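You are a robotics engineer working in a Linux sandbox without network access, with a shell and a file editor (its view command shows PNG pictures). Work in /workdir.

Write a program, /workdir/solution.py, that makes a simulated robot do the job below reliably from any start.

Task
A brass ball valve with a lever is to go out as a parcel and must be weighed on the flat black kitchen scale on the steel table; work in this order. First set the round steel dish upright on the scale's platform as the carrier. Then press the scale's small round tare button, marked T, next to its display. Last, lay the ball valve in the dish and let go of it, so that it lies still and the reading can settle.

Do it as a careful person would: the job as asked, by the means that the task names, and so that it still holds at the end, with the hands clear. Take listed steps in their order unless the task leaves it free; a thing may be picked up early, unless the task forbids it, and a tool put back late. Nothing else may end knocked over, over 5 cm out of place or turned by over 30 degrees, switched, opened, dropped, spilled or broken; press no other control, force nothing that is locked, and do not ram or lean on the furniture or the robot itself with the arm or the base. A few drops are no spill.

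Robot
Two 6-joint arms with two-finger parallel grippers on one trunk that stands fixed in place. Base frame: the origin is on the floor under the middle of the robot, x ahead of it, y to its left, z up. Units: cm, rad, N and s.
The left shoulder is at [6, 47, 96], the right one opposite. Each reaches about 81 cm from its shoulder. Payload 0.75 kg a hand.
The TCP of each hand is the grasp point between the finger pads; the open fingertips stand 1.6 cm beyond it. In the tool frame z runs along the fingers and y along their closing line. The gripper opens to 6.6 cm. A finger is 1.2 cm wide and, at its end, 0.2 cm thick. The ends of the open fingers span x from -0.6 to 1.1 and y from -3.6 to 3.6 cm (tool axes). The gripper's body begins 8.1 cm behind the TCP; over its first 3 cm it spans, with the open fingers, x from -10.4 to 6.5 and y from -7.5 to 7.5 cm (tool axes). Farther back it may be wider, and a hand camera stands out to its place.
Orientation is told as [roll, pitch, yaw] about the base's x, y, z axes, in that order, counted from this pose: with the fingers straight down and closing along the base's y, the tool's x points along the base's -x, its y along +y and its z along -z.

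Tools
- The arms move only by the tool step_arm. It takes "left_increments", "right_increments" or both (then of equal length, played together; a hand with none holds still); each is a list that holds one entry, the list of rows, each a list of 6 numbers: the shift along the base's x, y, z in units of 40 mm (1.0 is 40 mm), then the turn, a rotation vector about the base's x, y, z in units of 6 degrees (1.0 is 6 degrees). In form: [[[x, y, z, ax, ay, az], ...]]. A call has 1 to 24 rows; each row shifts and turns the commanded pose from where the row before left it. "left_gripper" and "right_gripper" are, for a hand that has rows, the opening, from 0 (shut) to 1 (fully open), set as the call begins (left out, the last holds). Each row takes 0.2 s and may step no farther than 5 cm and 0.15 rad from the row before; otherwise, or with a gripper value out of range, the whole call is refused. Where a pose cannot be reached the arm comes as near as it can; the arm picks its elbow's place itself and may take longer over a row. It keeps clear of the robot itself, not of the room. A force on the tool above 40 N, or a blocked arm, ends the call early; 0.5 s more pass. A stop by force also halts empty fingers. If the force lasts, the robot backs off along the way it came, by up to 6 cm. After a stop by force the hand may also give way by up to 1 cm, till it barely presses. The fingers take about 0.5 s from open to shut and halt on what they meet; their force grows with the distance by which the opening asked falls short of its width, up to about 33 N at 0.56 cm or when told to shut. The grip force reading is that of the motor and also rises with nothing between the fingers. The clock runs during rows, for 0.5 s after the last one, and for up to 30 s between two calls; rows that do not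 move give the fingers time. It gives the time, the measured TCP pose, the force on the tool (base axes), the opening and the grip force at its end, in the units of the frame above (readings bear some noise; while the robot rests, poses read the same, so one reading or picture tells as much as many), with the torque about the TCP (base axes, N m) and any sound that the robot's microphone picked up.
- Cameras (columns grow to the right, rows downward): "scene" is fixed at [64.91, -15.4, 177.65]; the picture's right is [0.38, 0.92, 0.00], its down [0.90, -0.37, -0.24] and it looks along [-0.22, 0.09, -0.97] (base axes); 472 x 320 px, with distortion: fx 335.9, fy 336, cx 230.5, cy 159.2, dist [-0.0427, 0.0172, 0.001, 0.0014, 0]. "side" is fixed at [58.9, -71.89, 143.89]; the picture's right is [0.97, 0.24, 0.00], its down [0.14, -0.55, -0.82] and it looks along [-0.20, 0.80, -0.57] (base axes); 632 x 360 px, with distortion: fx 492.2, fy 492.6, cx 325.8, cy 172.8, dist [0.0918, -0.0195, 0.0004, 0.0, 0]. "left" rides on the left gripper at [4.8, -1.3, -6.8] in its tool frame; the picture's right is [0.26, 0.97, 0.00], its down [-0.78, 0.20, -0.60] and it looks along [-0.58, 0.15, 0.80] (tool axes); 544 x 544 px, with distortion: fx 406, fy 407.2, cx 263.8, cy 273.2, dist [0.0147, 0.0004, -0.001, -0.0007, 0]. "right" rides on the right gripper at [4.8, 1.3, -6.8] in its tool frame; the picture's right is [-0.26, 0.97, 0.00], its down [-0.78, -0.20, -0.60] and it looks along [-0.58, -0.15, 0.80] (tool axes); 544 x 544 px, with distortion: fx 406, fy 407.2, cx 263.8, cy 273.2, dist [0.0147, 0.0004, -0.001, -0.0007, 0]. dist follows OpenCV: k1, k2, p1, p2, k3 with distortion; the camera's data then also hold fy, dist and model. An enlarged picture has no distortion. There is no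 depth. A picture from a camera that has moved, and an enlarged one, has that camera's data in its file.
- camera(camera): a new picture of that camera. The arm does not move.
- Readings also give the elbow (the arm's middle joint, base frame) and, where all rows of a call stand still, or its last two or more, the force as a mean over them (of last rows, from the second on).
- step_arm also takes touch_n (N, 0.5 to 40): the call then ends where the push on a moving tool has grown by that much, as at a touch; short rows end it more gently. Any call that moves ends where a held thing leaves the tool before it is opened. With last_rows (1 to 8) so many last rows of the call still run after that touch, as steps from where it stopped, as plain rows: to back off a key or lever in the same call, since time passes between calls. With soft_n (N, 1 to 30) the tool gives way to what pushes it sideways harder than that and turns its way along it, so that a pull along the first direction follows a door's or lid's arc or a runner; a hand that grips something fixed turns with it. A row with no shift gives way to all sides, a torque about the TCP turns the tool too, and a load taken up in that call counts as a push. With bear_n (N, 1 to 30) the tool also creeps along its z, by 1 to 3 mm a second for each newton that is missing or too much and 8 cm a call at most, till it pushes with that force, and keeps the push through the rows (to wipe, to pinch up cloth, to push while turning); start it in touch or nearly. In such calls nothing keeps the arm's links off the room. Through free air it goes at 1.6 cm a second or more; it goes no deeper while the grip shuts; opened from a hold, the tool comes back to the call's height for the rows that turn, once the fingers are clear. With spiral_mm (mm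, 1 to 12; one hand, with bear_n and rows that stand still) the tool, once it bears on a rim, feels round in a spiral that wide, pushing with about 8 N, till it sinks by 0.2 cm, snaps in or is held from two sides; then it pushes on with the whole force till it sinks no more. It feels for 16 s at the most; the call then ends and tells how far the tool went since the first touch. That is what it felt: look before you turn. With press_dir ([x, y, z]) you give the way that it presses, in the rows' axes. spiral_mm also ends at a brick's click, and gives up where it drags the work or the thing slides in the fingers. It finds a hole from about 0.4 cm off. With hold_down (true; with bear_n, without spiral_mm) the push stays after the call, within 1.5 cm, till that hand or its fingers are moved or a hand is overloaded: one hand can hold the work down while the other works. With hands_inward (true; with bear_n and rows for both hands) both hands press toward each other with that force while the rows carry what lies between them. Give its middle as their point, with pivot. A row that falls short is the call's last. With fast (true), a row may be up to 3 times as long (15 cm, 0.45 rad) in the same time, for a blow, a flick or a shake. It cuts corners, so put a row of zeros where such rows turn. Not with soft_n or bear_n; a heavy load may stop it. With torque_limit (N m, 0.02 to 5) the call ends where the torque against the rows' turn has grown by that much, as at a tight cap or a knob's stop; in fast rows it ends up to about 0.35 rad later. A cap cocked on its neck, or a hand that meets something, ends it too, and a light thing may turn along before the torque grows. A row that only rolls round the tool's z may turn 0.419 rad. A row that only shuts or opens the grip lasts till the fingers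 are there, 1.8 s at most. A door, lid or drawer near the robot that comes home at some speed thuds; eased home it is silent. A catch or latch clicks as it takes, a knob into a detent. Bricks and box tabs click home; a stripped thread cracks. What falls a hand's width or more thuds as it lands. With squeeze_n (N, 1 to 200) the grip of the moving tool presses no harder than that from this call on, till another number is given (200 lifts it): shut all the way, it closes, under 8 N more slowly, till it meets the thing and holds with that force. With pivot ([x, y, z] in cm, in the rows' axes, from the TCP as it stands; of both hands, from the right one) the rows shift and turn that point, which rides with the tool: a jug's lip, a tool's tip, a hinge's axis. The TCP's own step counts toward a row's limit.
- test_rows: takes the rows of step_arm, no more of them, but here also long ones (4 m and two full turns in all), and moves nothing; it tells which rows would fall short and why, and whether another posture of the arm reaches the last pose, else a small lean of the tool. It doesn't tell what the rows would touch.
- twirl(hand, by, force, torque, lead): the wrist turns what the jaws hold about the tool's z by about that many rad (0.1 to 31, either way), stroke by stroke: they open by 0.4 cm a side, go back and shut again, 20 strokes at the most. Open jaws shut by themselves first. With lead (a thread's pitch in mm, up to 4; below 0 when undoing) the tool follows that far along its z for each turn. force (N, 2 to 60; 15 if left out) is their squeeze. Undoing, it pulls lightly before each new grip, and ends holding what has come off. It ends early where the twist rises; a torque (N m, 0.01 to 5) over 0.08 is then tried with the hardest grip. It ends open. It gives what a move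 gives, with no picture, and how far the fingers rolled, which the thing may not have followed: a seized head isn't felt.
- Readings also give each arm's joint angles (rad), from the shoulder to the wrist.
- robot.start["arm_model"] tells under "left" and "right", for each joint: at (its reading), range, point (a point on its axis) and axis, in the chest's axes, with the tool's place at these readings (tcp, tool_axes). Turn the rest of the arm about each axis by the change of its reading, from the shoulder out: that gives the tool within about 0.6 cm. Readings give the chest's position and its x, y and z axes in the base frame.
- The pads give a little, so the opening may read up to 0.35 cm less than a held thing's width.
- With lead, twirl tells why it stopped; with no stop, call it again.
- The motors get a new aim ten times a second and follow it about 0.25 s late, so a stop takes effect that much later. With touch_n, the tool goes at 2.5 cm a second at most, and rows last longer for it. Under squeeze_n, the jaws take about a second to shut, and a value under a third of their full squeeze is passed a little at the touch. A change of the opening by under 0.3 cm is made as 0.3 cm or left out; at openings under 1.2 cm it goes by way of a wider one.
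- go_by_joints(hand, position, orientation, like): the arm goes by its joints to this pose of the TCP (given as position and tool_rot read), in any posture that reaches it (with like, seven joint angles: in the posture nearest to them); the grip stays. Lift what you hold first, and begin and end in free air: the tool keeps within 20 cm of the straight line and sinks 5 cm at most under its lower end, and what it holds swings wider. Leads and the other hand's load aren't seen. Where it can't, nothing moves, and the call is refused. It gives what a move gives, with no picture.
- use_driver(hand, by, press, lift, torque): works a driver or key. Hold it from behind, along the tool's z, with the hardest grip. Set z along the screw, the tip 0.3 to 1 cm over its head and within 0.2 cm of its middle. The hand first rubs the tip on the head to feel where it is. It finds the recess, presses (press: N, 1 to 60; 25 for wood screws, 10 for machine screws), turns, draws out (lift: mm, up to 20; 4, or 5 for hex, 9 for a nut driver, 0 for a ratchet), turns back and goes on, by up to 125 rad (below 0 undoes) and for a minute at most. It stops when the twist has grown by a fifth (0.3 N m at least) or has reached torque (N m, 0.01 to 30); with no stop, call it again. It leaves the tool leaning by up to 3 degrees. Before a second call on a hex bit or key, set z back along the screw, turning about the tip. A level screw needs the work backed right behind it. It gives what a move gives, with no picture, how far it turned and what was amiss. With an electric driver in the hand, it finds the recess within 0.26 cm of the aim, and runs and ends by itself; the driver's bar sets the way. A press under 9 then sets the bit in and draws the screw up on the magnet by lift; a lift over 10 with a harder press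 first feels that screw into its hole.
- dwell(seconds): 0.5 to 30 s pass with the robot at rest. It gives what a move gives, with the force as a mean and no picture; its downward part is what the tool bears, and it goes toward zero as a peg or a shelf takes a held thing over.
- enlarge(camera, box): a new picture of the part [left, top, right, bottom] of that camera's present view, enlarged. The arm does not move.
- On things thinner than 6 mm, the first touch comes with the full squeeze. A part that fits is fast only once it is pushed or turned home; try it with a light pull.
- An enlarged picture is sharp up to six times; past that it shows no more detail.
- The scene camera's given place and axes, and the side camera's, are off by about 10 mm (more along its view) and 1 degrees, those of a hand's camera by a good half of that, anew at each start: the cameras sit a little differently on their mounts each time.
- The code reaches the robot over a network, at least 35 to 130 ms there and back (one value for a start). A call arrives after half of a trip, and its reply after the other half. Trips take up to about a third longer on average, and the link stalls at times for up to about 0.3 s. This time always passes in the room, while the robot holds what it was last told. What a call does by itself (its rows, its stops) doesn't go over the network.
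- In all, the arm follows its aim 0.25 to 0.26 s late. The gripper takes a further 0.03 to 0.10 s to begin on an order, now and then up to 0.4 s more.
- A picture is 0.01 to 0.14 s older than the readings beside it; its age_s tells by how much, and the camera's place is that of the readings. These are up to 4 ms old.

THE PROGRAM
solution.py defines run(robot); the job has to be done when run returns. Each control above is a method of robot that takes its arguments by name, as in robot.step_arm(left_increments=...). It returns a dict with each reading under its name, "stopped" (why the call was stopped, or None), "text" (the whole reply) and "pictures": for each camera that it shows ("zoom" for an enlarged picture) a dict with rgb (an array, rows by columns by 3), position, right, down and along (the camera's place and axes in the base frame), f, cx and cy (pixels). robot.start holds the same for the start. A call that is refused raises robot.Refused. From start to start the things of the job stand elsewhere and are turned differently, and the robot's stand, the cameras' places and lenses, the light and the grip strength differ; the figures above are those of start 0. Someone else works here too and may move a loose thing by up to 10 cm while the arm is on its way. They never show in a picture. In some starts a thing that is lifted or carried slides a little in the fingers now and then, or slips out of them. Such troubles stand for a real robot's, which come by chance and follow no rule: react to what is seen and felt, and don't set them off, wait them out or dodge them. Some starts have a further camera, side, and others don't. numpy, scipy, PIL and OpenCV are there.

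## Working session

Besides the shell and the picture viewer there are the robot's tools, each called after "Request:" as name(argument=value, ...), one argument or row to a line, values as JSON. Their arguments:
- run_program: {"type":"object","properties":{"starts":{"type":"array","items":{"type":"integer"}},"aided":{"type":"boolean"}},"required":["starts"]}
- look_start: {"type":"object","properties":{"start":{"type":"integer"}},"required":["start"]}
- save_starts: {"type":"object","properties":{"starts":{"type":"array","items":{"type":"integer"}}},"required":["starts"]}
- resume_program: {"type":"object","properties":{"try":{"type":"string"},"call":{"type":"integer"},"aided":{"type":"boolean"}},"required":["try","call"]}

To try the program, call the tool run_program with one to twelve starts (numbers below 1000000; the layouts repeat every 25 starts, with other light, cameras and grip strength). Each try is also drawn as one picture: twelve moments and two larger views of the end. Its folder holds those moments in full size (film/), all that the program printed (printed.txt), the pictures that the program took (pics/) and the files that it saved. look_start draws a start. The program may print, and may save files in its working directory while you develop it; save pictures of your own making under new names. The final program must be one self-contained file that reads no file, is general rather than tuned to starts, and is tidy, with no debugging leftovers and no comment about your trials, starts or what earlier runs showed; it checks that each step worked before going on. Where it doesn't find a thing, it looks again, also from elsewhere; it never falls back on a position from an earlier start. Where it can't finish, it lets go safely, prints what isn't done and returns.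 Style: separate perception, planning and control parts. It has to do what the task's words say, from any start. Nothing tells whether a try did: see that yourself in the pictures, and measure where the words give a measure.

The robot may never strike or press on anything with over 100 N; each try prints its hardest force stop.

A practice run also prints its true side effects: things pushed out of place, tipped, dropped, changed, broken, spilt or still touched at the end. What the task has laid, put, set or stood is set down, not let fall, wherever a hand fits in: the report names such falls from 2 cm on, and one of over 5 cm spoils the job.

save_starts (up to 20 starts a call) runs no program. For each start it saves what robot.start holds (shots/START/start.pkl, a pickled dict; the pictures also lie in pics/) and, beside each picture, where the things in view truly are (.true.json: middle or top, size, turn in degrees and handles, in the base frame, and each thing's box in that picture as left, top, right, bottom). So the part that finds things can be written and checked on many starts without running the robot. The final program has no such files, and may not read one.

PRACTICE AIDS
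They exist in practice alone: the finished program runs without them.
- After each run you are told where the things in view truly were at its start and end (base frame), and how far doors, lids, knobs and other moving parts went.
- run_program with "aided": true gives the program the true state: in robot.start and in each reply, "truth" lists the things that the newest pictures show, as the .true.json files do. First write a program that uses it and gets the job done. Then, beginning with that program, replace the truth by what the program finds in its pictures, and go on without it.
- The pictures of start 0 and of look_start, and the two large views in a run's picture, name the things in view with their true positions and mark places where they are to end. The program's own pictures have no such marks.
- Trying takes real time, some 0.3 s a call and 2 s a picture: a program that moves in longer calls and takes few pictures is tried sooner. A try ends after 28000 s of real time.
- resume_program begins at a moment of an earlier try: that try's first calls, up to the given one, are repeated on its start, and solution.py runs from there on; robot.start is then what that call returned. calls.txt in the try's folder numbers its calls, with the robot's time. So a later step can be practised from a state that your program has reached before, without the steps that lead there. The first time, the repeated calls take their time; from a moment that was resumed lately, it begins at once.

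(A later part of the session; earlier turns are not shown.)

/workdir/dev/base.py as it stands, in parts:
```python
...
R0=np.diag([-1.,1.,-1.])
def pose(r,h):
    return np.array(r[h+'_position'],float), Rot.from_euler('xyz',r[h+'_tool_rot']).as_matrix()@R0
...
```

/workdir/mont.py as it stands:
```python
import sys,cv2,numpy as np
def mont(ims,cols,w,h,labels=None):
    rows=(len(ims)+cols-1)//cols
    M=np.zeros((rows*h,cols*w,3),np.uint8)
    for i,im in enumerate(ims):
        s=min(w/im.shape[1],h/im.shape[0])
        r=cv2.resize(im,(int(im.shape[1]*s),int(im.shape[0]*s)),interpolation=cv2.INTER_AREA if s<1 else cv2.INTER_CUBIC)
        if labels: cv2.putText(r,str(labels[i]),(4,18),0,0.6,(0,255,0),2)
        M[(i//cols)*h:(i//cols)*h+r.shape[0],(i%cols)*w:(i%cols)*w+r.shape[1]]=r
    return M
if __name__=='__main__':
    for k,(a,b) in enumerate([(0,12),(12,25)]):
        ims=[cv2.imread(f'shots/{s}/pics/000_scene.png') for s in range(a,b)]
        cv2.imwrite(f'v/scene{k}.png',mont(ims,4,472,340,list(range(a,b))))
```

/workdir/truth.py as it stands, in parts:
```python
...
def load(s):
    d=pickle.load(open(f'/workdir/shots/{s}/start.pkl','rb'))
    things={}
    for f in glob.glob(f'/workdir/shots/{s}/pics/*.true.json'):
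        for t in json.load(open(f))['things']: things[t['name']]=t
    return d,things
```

```bash
cd /workdir; ls runs/003_start0 runs/003_start0/pics | head -40; head -c 5000 runs/003_start0/printed.txt; head -5 runs/003_start0/calls.txt
```

```text
runs/003_start0:
calls.txt
film
film.png
log.pkl
pics
printed.txt
solution.py

runs/003_start0/pics:
000_left.json
000_left.png
000_right.json
000_right.png
000_scene.json
000_scene.png
000_side.json
000_side.png
004_left.json
004_left.png
005_zoom.json
005_zoom.png
009_left.json
009_left.png
012_left.json
012_left.png
015_left.json
015_left.png
019_left.json
019_left.png
022_left.json
022_left.png
026_left.json
026_left.png
029_left.json
029_left.png
033_left.json
033_left.png
036_left.json
036_left.png
go left t 1.8 real 1.2 err [-0.09  0.03  0.3 ] [-0.4 -0.1 -0. ] F [-15.8, 16.7, -11.3] w 6.59 0.1 None []
clock: 1.8
left_position: [39.91, 11.03, 106.3]
left_tool_rot: [-0.007, -0.002, 0.0]
left_contact_force: [-15.8, 16.7, -11.3]
left_wrist_torque: [-0.1, -0.11, 0.06]
left_gripper_width: 6.59
left_gripper_force: 0.1
left_joint angles: [0.813, 0.525, 0.0, 0.799, 0.003, 1.812, 0.815]
left_elbow: [19.9, 32.29, 118.99]
right_position: [28.05, -21.72, 112.59]
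right_tool_rot: [-0.008, 0.003, 0.0]
right_contact_force: [2.9, 3.0, 5.0]
right_wrist_torque: [-0.19, 0.3, 0.0]
right_gripper_width: 6.59
right_gripper_force: 0.1
right_joint angles: [0.855, -0.052, 0.0, 1.412, -0.002, 1.791, 0.853]
right_elbow: [8.91, -43.69, 126.3]
left joints allow a turn about the tool's z of: [3.84, -2.094]
chest position: [0.01, 0.01, 96.0]
chest axes: [[1.0, 0.0, 0.0], [0.0, 1.0, 0.0], [0.0, 0.0, 1.0]]
['stopped', 'text', 'clock', 'left_position', 'left_tool_rot', 'left_contact_force', 'left_wrist_torque', 'left_gripper_width', 'left_gripper_force', 'left_joint angles', 'left_elbow', 'right_position', 'right_tool_rot', 'right_contact_force', 'right_wrist_torque', 'right_gripper_width', 'right_gripper_force', 'right_joint angles', 'right_elbow', "left joints allow a turn about the tool's z of", 'chest position', 'chest axes', 'truth', 'pictures']
go left t 2.6 real 0.5 err [0.   0.   0.22] [-0.3 -0.2  0.1] F [-7.2, 8.0, -1.8] w 6.59 0.0 None []
go left t 3.5 real 0.6 err [ 0.    0.02 -0.04] [-0.   0.1  0.1] F [-10.3, 9.6, -5.1] w 6.59 0.0 None []
shot left scale real 1.1 None {'left': (544, 544, 3)}
taken ['stopped', 'text', 'taken', 'truth', 'pictures']
shot left zoom real 0.8 None {'zoom': (544, 544, 3)}
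2.72 times; it has an f, cx and cy of its own {'position': array([ 35.2 ,   9.74, 112.63]), 'right': array([-2.560e-01,  9.667e-01,  4.000e-04]), 'down': array([0.7766, 0.2055, 0.5956]), 'along': array([ 0.5757,  0.1528, -0.8033]), 'f': 1105.4, 'cx': 309.2, 'cy': 469.7, 'age_s': 0.034}
go left t 5.0 real 1.1 err [-0.25  0.    0.29] [0.1 0.2 0.1] F [2.2, -2.0, 5.5] w 6.59 0.1 None []
go left t 5.9 real 1.0 err [ 0.02 -0.04 -0.06] [-0.  -0.4 -0.4] F [0.5, -0.4, 5.1] w 6.59 0.0 None []
shot left scale real 0.8 None {'left': (544, 544, 3)}
go left t 7.0 real 0.7 err [-3.44 -0.02 -2.71] [-0.2 -9.2 -0.1] F [-16.8, 12.9, -4.5] w 6.59 0.0 None []
go left t 7.9 real 0.5 err [-3.39  0.1  -2.79] [ 0.2 -8.5 -0.4] F [-10.1, 8.1, -1.1] w 6.59 0.0 None []
shot left scale real 0.8 None {'left': (544, 544, 3)}
go left t 8.9 real 0.7 err [-5.38  0.11 -4.79] [  0.  -23.5  -0.4] F [-9.3, 7.4, -1.2] w 6.59 0.0 None []
go left t 9.7 real 0.7 err [-5.37  0.11 -4.79] [  0.  -23.5  -0.4] F [-8.1, 6.7, -0.8] w 6.59 0.0 None []
shot left scale real 0.8 None {'left': (544, 544, 3)}
go left t 11.8 real 1.1 err [ 0.08 -0.21 -1.23] [0.7 2.3 0.4] F [17.4, -12.6, 3.8] w 6.59 0.0 None []
go left t 12.7 real 0.8 err [ 0.07  0.03 -0.01] [-0.  0.  0.] F [16.6, -13.1, 3.8] w 6.59 0.1 None []
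shot left scale real 0.8 None {'left': (544, 544, 3)}
go left t 14.1 real 1.0 err [-0.05  0.04  0.16] [ 0.4 -0.  -0. ] F [15.0, -9.7, 2.3] w 6.59 0.0 None []
go left t 14.9 real 0.7 err [-0.03  0.06  0.12] [-0.1 -0.1 -0.1] F [10.3, -8.8, 1.3] w 6.59 0.0 None []
shot left scale real 0.8 None {'left': (544, 544, 3)}
go left t 16.2 real 0.7 err [-0.06 -0.03  0.13] [ 0.  -0.1  0.1] F [11.8, -9.3, 0.3] w 6.59 0.0 None []
go left t 17.1 real 0.5 err [-0.12  0.06  0.01] [-0.6 -0.1 -0.1] F [12.4, -10.7, 1.1] w 6.59 0.0 None []
shot left scale real 1.1 None {'left': (544, 544, 3)}
go left t 19.6 real 1.4 err [0.1  0.2  0.98] [-2.1  0.3  0.3] F [-18.2, 12.2, -8.8] w 6.59 0.0 None []
go left t 20.5 real 0.5 err [ 0.12 -0.05  0.45] [-0.1 -0.2 -0.4] F [-1.3, 1.4, 3.5] w 6.59 0.0 None []
shot left scale real 0.9 None {'left': (544, 544, 3)}
go left t 23.3 real 1.6 err [ 0.93  8.41 -0.32] [  0.8   0.7 -68.8] F [-7.9, 7.4, -2.5] w 6.59 0.0 None []
go left t 24.1 real 1.0 err [ 0.83  8.22 -0.36] [  0.6   0.7 -65.8] F [-6.9, 6.3, -0.1] w 6.59 0.1 None []
shot left scale real 0.8 None {'left': (544, 544, 3)}
go left t 25.7 real 1.0 err [ 0.04 -0.25 -1.63] [1.6 0.9 0.2] F [21.8, -19.1, 2.5] w 6.59 0.0 None []
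go left t 26.6 real 0.7 err [-0.26 -0.15 -0.27] [0.5 0.2 0.3] F [18.5, -18.9, 4.3] w 6.59 0.0 None []
shot left scale real 0.9 None {'left': (544, 544, 3)}
go left t 29.2 real 2.1 err [ 0.66 -0.16  1.38] [-1.4 -0.6 -0.1] F [12.4, -6.6, 6.7] w 6.59 0.0 None []
go right t 30.7 real 1.1 err [-0.3  -0.08  0.79] [ 0.3 -0.5  0.2] F [0.6, 0.8, 6.7] w 6.59 0.1 None []
go right t 31.5 real 0.5 err [ 0.07 -0.05 -0.02] [ 0.3 -0.  -0.2] F [0.3, 0.5, 6.8] w 6.59 0.1 None []
shot right r real 0.9 None {'right': (544, 544, 3)}
go right t 32.9 real 1.1 err [-0.11  0.11  0.  ] [0.2 0.2 0.2] F [1.5, 1.8, 6.7] w 6.59 0.0 None []
go right t 33.7 real 0.7 err [ 0.01 -0.02 -0.2 ] [-0.2  0.1  0. ] F [-2.7, 0.2, 4.6] w 6.59 0.0 None []
shot right r real 0.9 None {'right': (544, 544, 3)}
go right t 35.3 real 1.3 err [ 01 1.8 s step_arm
2 2.6 s step_arm
3 3.5 s step_arm
4 3.6 s camera
5 3.8 s enlarge
```

View /workdir/runs/003_start0/film.png

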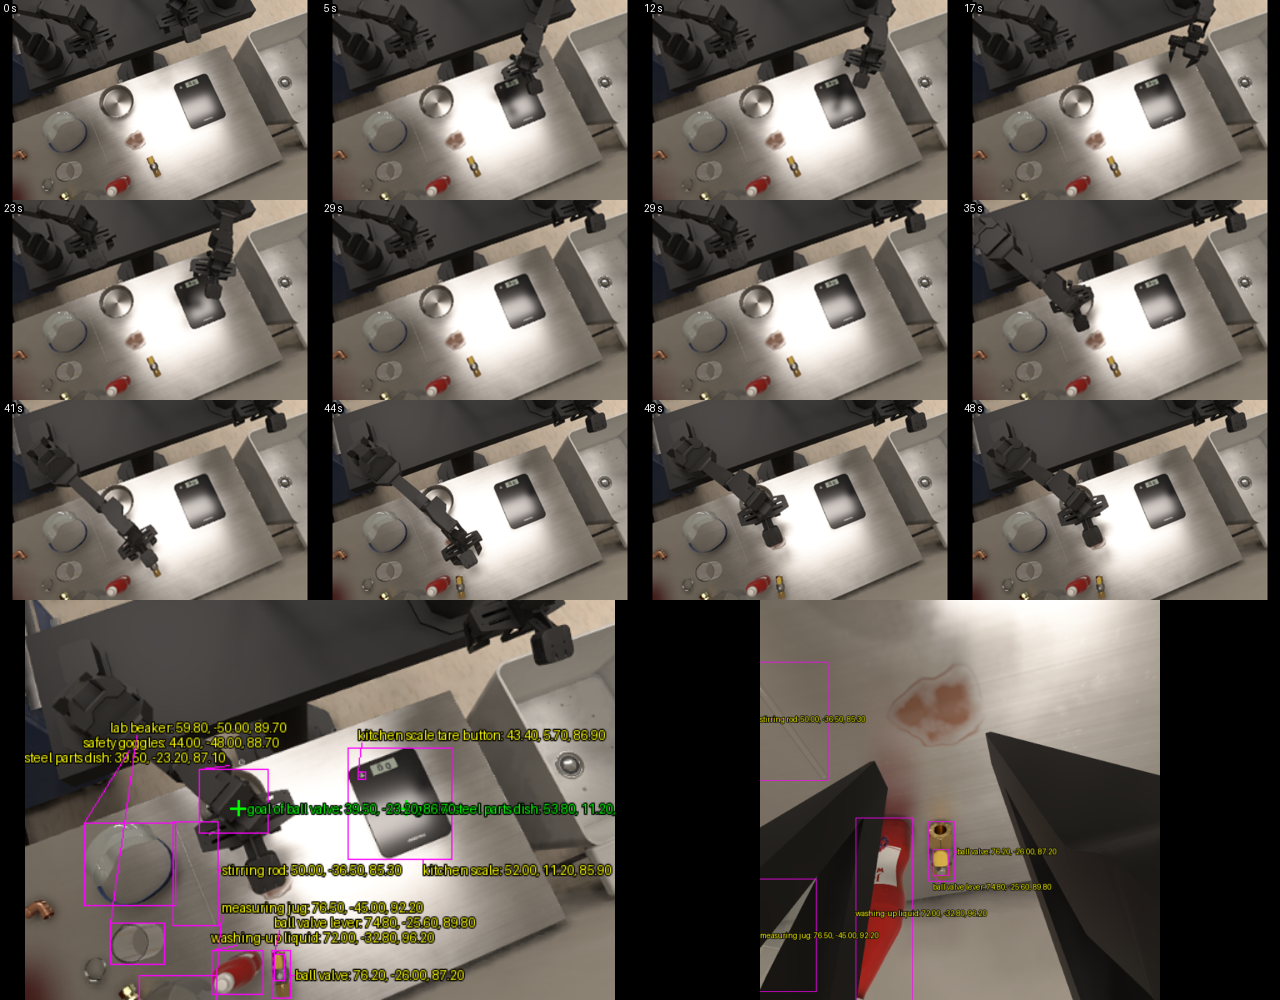

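```bash
cd /workdir; python3 - <<'E'
from mont import *
import glob,os
fs=sorted(glob.glob('runs/003_start0/pics/*.png'))
print([os.path.basename(f) for f in fs])
a=[f for f in fs if 'left' in f or '005' in f]
cv2.imwrite('v/a.png',mont([cv2.imread(f) for f in a],4,480,480,[os.path.basename(f) for f in a]))
a=[f for f in fs if 'right' in f][1:]
cv2.imwrite('v/b.png',mont([cv2.imread(f) for f in a],4,480,480,[os.path.basename(f) for f in a]))
E
```

```text
['000_left.png', '000_right.png', '000_scene.png', '000_side.png', '004_left.png', '005_zoom.png', '009_left.png', '012_left.png', '015_left.png', '019_left.png', '022_left.png', '026_left.png', '029_left.png', '033_left.png', '036_left.png', '041_right.png', '044_right.png', '048_right.png', '051_right.png', '055_right.png', '058_right.png', '059_side.png', '060_scene.png', '061_zoom.png', '063_right.png', '065_right.png', '066_side.png', '067_scene.png']
```

View /workdir/v/a.png

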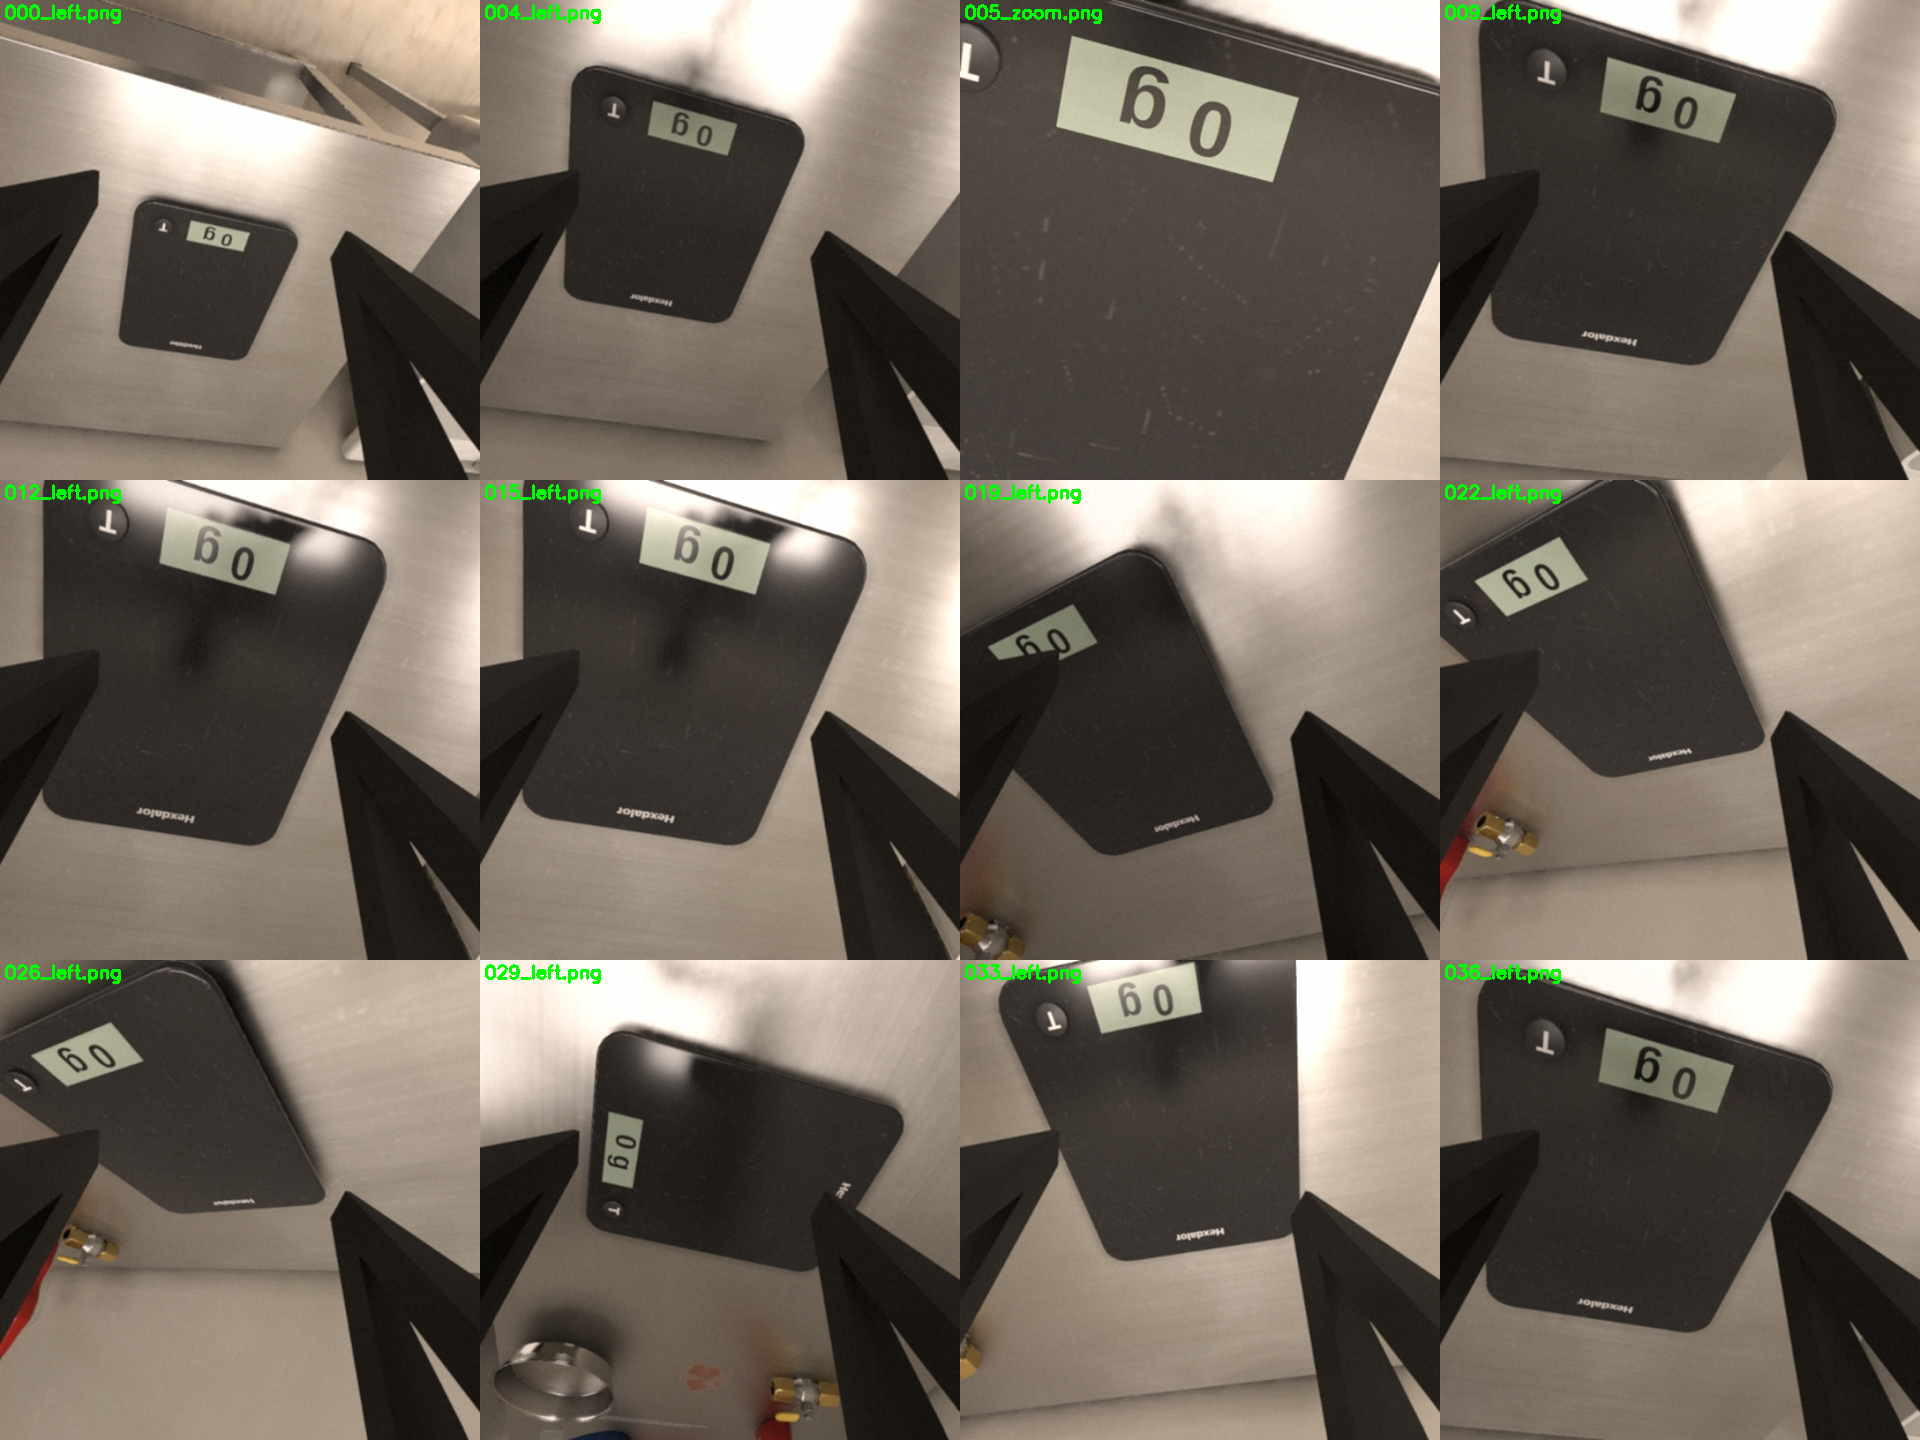

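View /workdir/v/b.png

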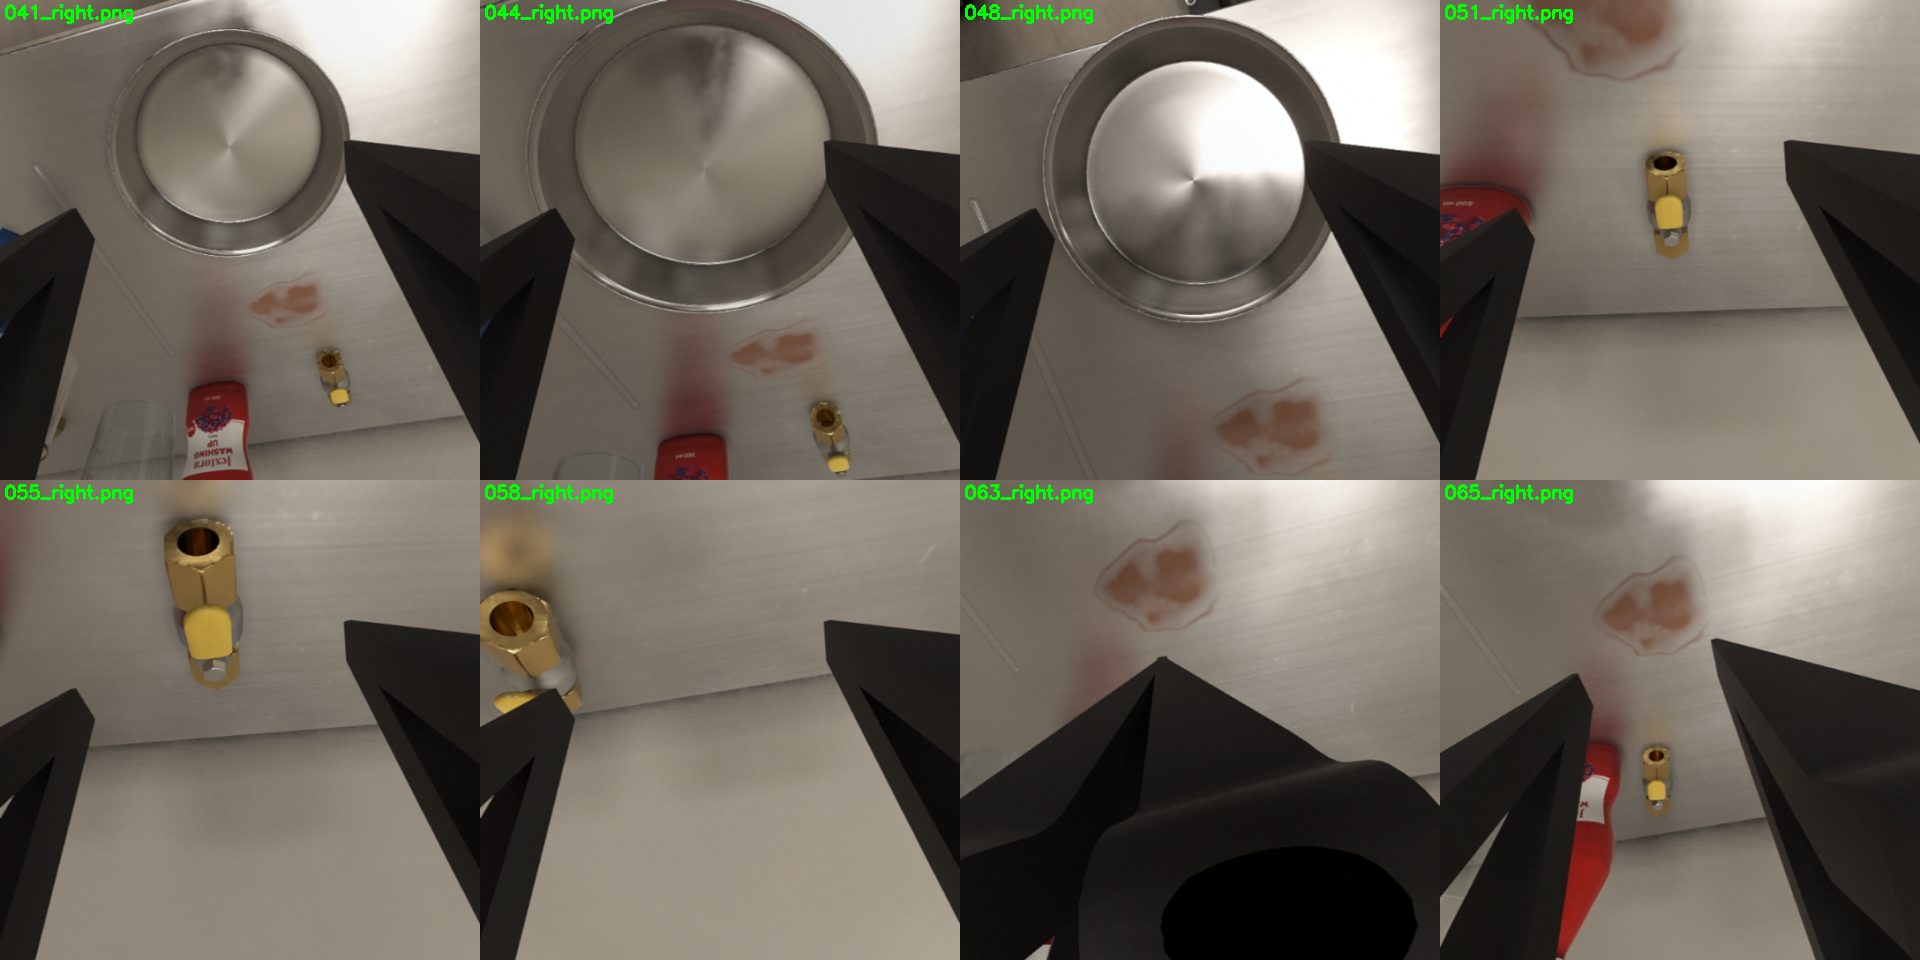

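```bash
cd /workdir; cat > dev/cam.py <<'E'
import numpy as np, cv2
from scipy.spatial.transform import Rotation as Rot
class Cam:
    def __init__(s,p):
        s.rgb=p['rgb']; s.p=np.array(p['position'],float)
        M=np.array([p['right'],p['down'],p['along']],float).T
        u,_,v=np.linalg.svd(M); s.R=u@v
        s.K=np.array([[p['f'],0,p['cx']],[0,p.get('fy',p['f']),p['cy']],[0,0,1.]])
        s.d=np.array(p.get('dist',np.zeros(5)),float)
    def proj(s,X,R=None,p=None):
        R=s.R if R is None else R; p=s.p if p is None else p
        c=(np.atleast_2d(X)-p)@R; x=c[:,0]/c[:,2]; y=c[:,1]/c[:,2]
        k1,k2,p1,p2,k3=s.d; r2=x*x+y*y; g=1+k1*r2+k2*r2*r2+k3*r2**3
        xd=x*g+2*p1*x*y+p2*(r2+2*x*x); yd=y*g+p1*(r2+2*y*y)+2*p2*x*y
        return np.c_[xd*s.K[0,0]+s.K[0,2],yd*s.K[1,1]+s.K[1,2]]
    def ray(s,uv):
        n=cv2.undistortPoints(np.array(uv,float).reshape(-1,1,2),s.K,s.d).reshape(-1,2)
        return np.c_[n,np.ones(len(n))]@s.R.T
    def plane(s,uv,z):
        r=s.ray(uv); return s.p+r*((z-s.p[2])/r[:,2])[:,None]
    def ortho(s,x0,x1,y0,y1,z,res=0.05):
        xs=np.arange(x1,x0,-res); ys=np.arange(y1,y0,-res)
        X,Y=np.meshgrid(xs,ys,indexing='ij')
        uv=s.proj(np.c_[X.ravel(),Y.ravel(),np.full(X.size,z)]).astype(np.float32).reshape(*X.shape,2)
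        return cv2.remap(s.rgb,uv[...,0],uv[...,1],cv2.INTER_LINEAR)
E
python3 - <<'E'
import sys; sys.path.insert(0,'dev')
from cam import *; from mont import mont
import pickle
log=pickle.load(open('runs/003_start0/log.pkl','rb'))
ims=[]
for tag,r in log:
    if tag=='scale':
        c=Cam(r['pictures']['left'])
        o=c.ortho(36,68,-3,25,86.8)[...,::-1].copy()
        f=lambda x,y:(int((25-y)/.05),int((68-x)/.05))
        cv2.rectangle(o,f(41,2.7),f(63,19.7),(0,255,0),1); cv2.circle(o,f(43.4,5.7),18,(0,0,255),1)
        ims.append(o)
cv2.imwrite('v/a.png',mont(ims,5,380,434))
print([ (k,v) for k,v in log[3][1].items() if k in('truth','taken')])
E
```

```text
[('taken', ''), ('truth', [{'name': 'steel parts dish', 'centre': [39.5, -23.2, 87.1], 'size': [15.0, 14.6, 4.2], 'yaw': -26.0, 'tilt': 0, 'foot_top_z': [85.0, 89.2]}, {'name': 'kitchen scale pan', 'top': [53.8, 11.2, 86.8], 'size': [14.6, 14.0], 'yaw': -90.0}, {'name': 'kitchen scale tare button', 'centre': [43.4, 5.7, 86.9], 'handles': [[43.4, 5.7, 87.1]], 'moves': 'slides', 'axis': [0.0, 0.0, -1.0], 'now': -0.0, 'shut_open': [0.0, 0.2]}, {'name': 'ball valve', 'centre': [70.8, -18.0, 87.2], 'size': [8.5, 3.4, 4.4], 'yaw': -175.0, 'tilt': 0, 'foot_top_z': [85.0, 89.4]}, {'name': 'kitchen scale', 'centre': [52.0, 11.2, 85.9], 'size': [17.0, 22.0, 1.8], 'yaw': -90.0, 'tilt': 0, 'foot_top_z': [85.0, 86.8]}, {'name': 'stirring rod', 'centre': [50.0, -36.5, 85.3], 'size': [25.0, 0.7, 0.7], 'yaw': 4.0, 'tilt': 0, 'foot_top_z': [85.0, 85.7]}, {'name': 'safety goggles', 'centre': [44.0, -48.0, 88.7], 'size': [16.4, 15.9, 7.6], 'yaw': -70.0, 'tilt': 1, 'foot_top_z': [84.9, 92.6]}, {'name': 'ball valve lever', 'centre': [69.3, -18.1, 89.8], 'handles': [[67.8, -18.3, 90.1]], 'moves': 'turns', 'axis': [0.0, 0.0, -1.0],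 'pivot': [70.8, -18.0, 89.5], 'now': 0.0, 'shut_open': [90.0, 0.0]}])]
```

View /workdir/v/a.png

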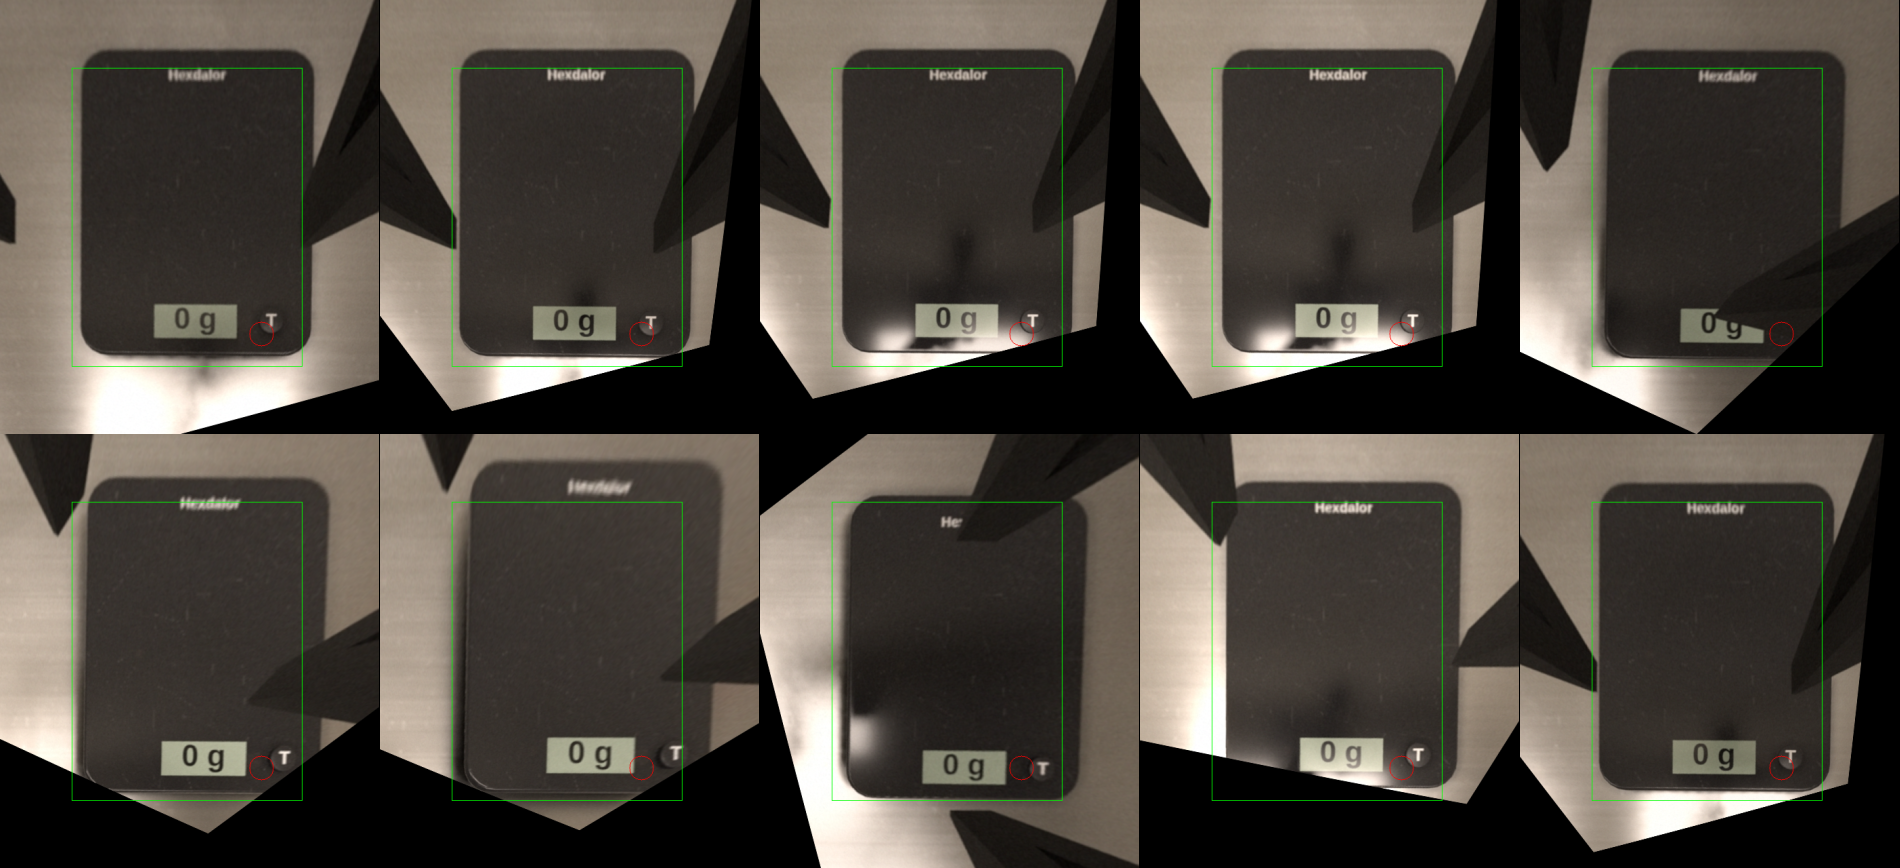

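```bash
cd /workdir; cat > dev/fit.py <<'E'
from cam import *
from scipy.optimize import least_squares
from scipy.ndimage import map_coordinates, gaussian_filter
def rrect(cx,cy,hx,hy,r,z,ds=0.4):
    P=[];N=[]
    for sx,sy,a0 in [(1,1,0),(-1,1,90),(-1,-1,180),(1,-1,270)]:
        if r>0:
            for a in np.radians(a0+np.arange(7.5,90,15)):
                n=np.array([np.cos(a),np.sin(a)]); P.append(np.array([cx+sx*(hx-r),cy+sy*(hy-r)])+r*n); N.append(n)
    for s in(1,-1):
        for t in np.arange(-(hy-r)+ds/2,hy-r,ds): P.append([cx+s*hx,cy+t]);N.append([s,0])
        for t in np.arange(-(hx-r)+ds/2,hx-r,ds): P.append([cx+t,cy+s*hy]);N.append([0,s])
    P=np.array(P);N=np.array(N,float)
    return np.c_[P,np.full(len(P),z)],np.c_[N,np.zeros(len(N))]
def search(c,g,R,p,P,N,pol,rng):
    uv=c.proj(P,R,p); T=np.cross([0,0,1.],N); t=c.proj(P+0.01*T,R,p)-uv; t/=np.linalg.norm(t,axis=1)[:,None]
    n=np.c_[-t[:,1],t[:,0]]; o=c.proj(P+0.01*N,R,p)-uv; n*=np.sign((n*o).sum(1))[:,None]
    s=np.arange(-rng-1,rng+1.01,0.5); q=uv[:,None]+s[None,:,None]*n[:,None]
    v=map_coordinates(g,[q[...,1],q[...,0]],order=1,cval=np.nan)
    d=(v[:,4:]-v[:,:-4])*pol[:,None]; s=s[2:-2]
    ok=~np.isnan(d).any(1); d=np.nan_to_num(d); k=d.argmax(1).clip(1,len(s)-2); i=np.arange(len(P))
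    a,b,e=d[i,k-1],d[i,k],d[i,k+1]; off=s[k]+0.25*((a-e)/np.minimum(a-2*b+e,-1e-6)).clip(-1,1)
    return uv+off[:,None]*n,n,ok&(b>15)
def fit_scale(c,ctr,disp=(-8.6,0,1.2,3.0),rad=2.0,p0=None,R0=None):
    g=gaussian_filter(c.rgb.astype(float).mean(2),0.7)
    P1,N1=rrect(ctr[0],ctr[1],11,8.5,rad,86.8); P2,N2=rrect(ctr[0]+disp[0],ctr[1]+disp[1],disp[2],disp[3],0,86.8,0.15)
    k=((c.p-P1)*N1).sum(1)<1.0
    P=np.r_[P1[k],P2];N=np.r_[N1[k],N2];pol=np.r_[np.ones(k.sum()),-np.ones(len(P2))]
    # coarse shift
    best=None
    for dx in np.arange(-3,3.1,.25):
        for dy in np.arange(-3,3.1,.25):
            a=c.proj(P+[dx,dy,0]+.35*N);b=c.proj(P+[dx,dy,0]-.35*N)
            d=np.nan_to_num(map_coordinates(g,a.T[::-1],order=0,cval=np.nan)-map_coordinates(g,b.T[::-1],order=0,cval=np.nan))*pol
            sc=d.clip(-40,40).sum()
            if best is None or sc>best[0]: best=(sc,dx,dy)
    x=np.r_[0,0,0,-best[1],-best[2],0.]
    get=lambda x:(Rot.from_rotvec(x[:3]).as_matrix()@c.R,c.p+x[3:])
    for rng,sc in[(14,3),(10,2),(6,1),(3,.5),(2,.4)]:
        q,n,ok=search(c,g,*get(x),P,N,pol,rng)
        f=lambda x:((c.proj(P[ok],*get(x))-q[ok])*n[ok]).sum(1)
        x=least_squares(f,x,loss='cauchy',f_scale=sc).x
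    res=np.full(len(P),np.nan);res[ok]=f(x)
    return get(x),res,P,N,k.sum()
E
cat > dev/a1.py <<'E'
import sys; sys.path.insert(0,'dev')
from fit import *; from base import pose
sys.path.insert(0,'.'); from mont import mont
import pickle
np.set_printoptions(precision=2,suppress=True,linewidth=200)
log=pickle.load(open('runs/003_start0/log.pkl','rb'))
ims=[]
for tag,r in log:
    if tag=='scale':
        c=Cam(r['pictures']['left']); t,T=pose(r['state'],'left')
        (R,p),res,P,N,k=fit_scale(c,[52,11.2])
        E=R@c.R.T; tcp=p+E@(t-c.p)
        w=Rot.from_matrix(E).as_rotvec(degrees=True)
        print(t,np.array(r['state']['left_joint angles']),'rot',w,'tool',T.T@w,'dcam',p-c.p,'dtcp',tcp-t,'rms %.2f'%np.nanmedian(abs(res)), np.array([np.nanmedian(res[k:][(N[k:]@d)>.9]) for d in [(1,0,0),(-1,0,0),(0,1,0),(0,-1,0)]]))
        c.R=R;c.p=p
        o=c.ortho(39,65,1,21.4,86.8,0.03)[...,::-1].copy()
        for q in P: cv2.circle(o,(int((21.4-q[1])/.03),int((65-q[0])/.03)),1,(0,255,0),-1)
        cv2.circle(o,(int((21.4-5.7)/.03),int((65-43.4)/.03)),30,(0,0,255),1)
        ims.append(o)
cv2.imwrite('v/a.png',mont([ims[1],ims[7],ims[2]],3,680,866))
E
python3 dev/a1.py
```

```text
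[ 40.    11.02 105.96] [0.81 0.53 0.   0.8  0.   1.81 0.81] rot [0.47 1.04 0.47] tool [-0.47  1.04 -0.48] dcam [-0.42  0.35  0.11] dtcp [-0.55  0.44  0.03] rms 0.24 [-0.71 -0.25 -1.03 -0.6 ]
[44.02 10.96 97.94] [ 0.76  0.62  0.    0.92 -0.    1.6   0.75] rot [0.43 1.12 0.61] tool [-0.43  1.12 -0.6 ] dcam [-0.39  0.36  0.03] dtcp [-0.53  0.47 -0.05] rms 0.20 [-1.22 -0.16 -1.38 -1.25]
[46.61 11.1  99.21] [0.7  0.94 0.   0.28 0.08 2.01 0.72] rot [0.38 1.14 0.47] tool [-0.32  1.14 -0.5 ] dcam [-0.58  0.58  0.05] dtcp [-0.73  0.66 -0.02] rms 0.28 [-0.82 -0.75 -1.22 -0.97]
[46.63 11.11 99.21] [0.7  0.94 0.   0.28 0.08 2.01 0.72] rot [0.35 1.08 0.45] tool [-0.29  1.08 -0.48] dcam [-0.61  0.59  0.04] dtcp [-0.75  0.67 -0.03] rms 0.33 [-0.55 -1.   -1.29 -0.88]
[44.07 20.03 99.99] [ 0.61  0.38  0.    1.24  0.    1.52 -0.08] rot [0.15 0.58 0.54] tool [ 0.26  0.54 -0.54] dcam [-0.4   0.74 -0.39] dtcp [-0.45  0.8  -0.44] rms 0.12 [-0.39 -0.08  0.01 -0.03]
[ 43.97  20.06 100.12] [ 0.61  0.2   0.    1.53  0.03  1.15 -0.1 ] rot [0.02 0.53 0.4 ] tool [ 0.21  0.42 -0.48] dcam [-0.37  0.63 -0.72] dtcp [-0.4   0.67 -0.77] rms 0.17 [-0.2  -0.14  0.08  0.05]
[41.88 22.06 98.01] [ 0.58 -0.01  0.    1.95  0.11  0.68 -0.19] rot [-0.05  0.79  0.18] tool [ 0.37  0.57 -0.43] dcam [-0.12  0.52 -0.95] dtcp [-0.15  0.54 -1.04] rms 0.20 [-0.28 -0.16  0.1   0.06]
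[ 48.12  19.95 104.45] [ 0.57  0.54  0.    0.84 -0.    1.76 -1.01] rot [0.4  1.84 0.28] tool [ 1.84  0.39 -0.28] dcam [0.64 1.06 0.  ] dtcp [ 0.44  1.11 -0.07] rms 0.20 [ 0.05 -1.16  0.02 -1.52]
[ 46.83  12.22 103.64] [ 0.71  0.87  0.    0.26 -0.01  2.03  0.25] rot [0.28 1.33 0.45] tool [ 0.33  1.32 -0.43] dcam [-0.44  0.9  -0.04] dtcp [-0.59  0.97 -0.16] rms 0.28 [-0.67 -0.32 -0.74 -1.33]
[43.74 10.85 97.73] [ 0.76  0.63  0.    0.91 -0.    1.61  0.77] rot [0.45 1.12 0.62] tool [-0.45  1.12 -0.61] dcam [-0.39  0.33  0.02] dtcp [-0.53  0.44 -0.06] rms 0.25 [-1.25 -0.16 -1.4  -1.22]
```

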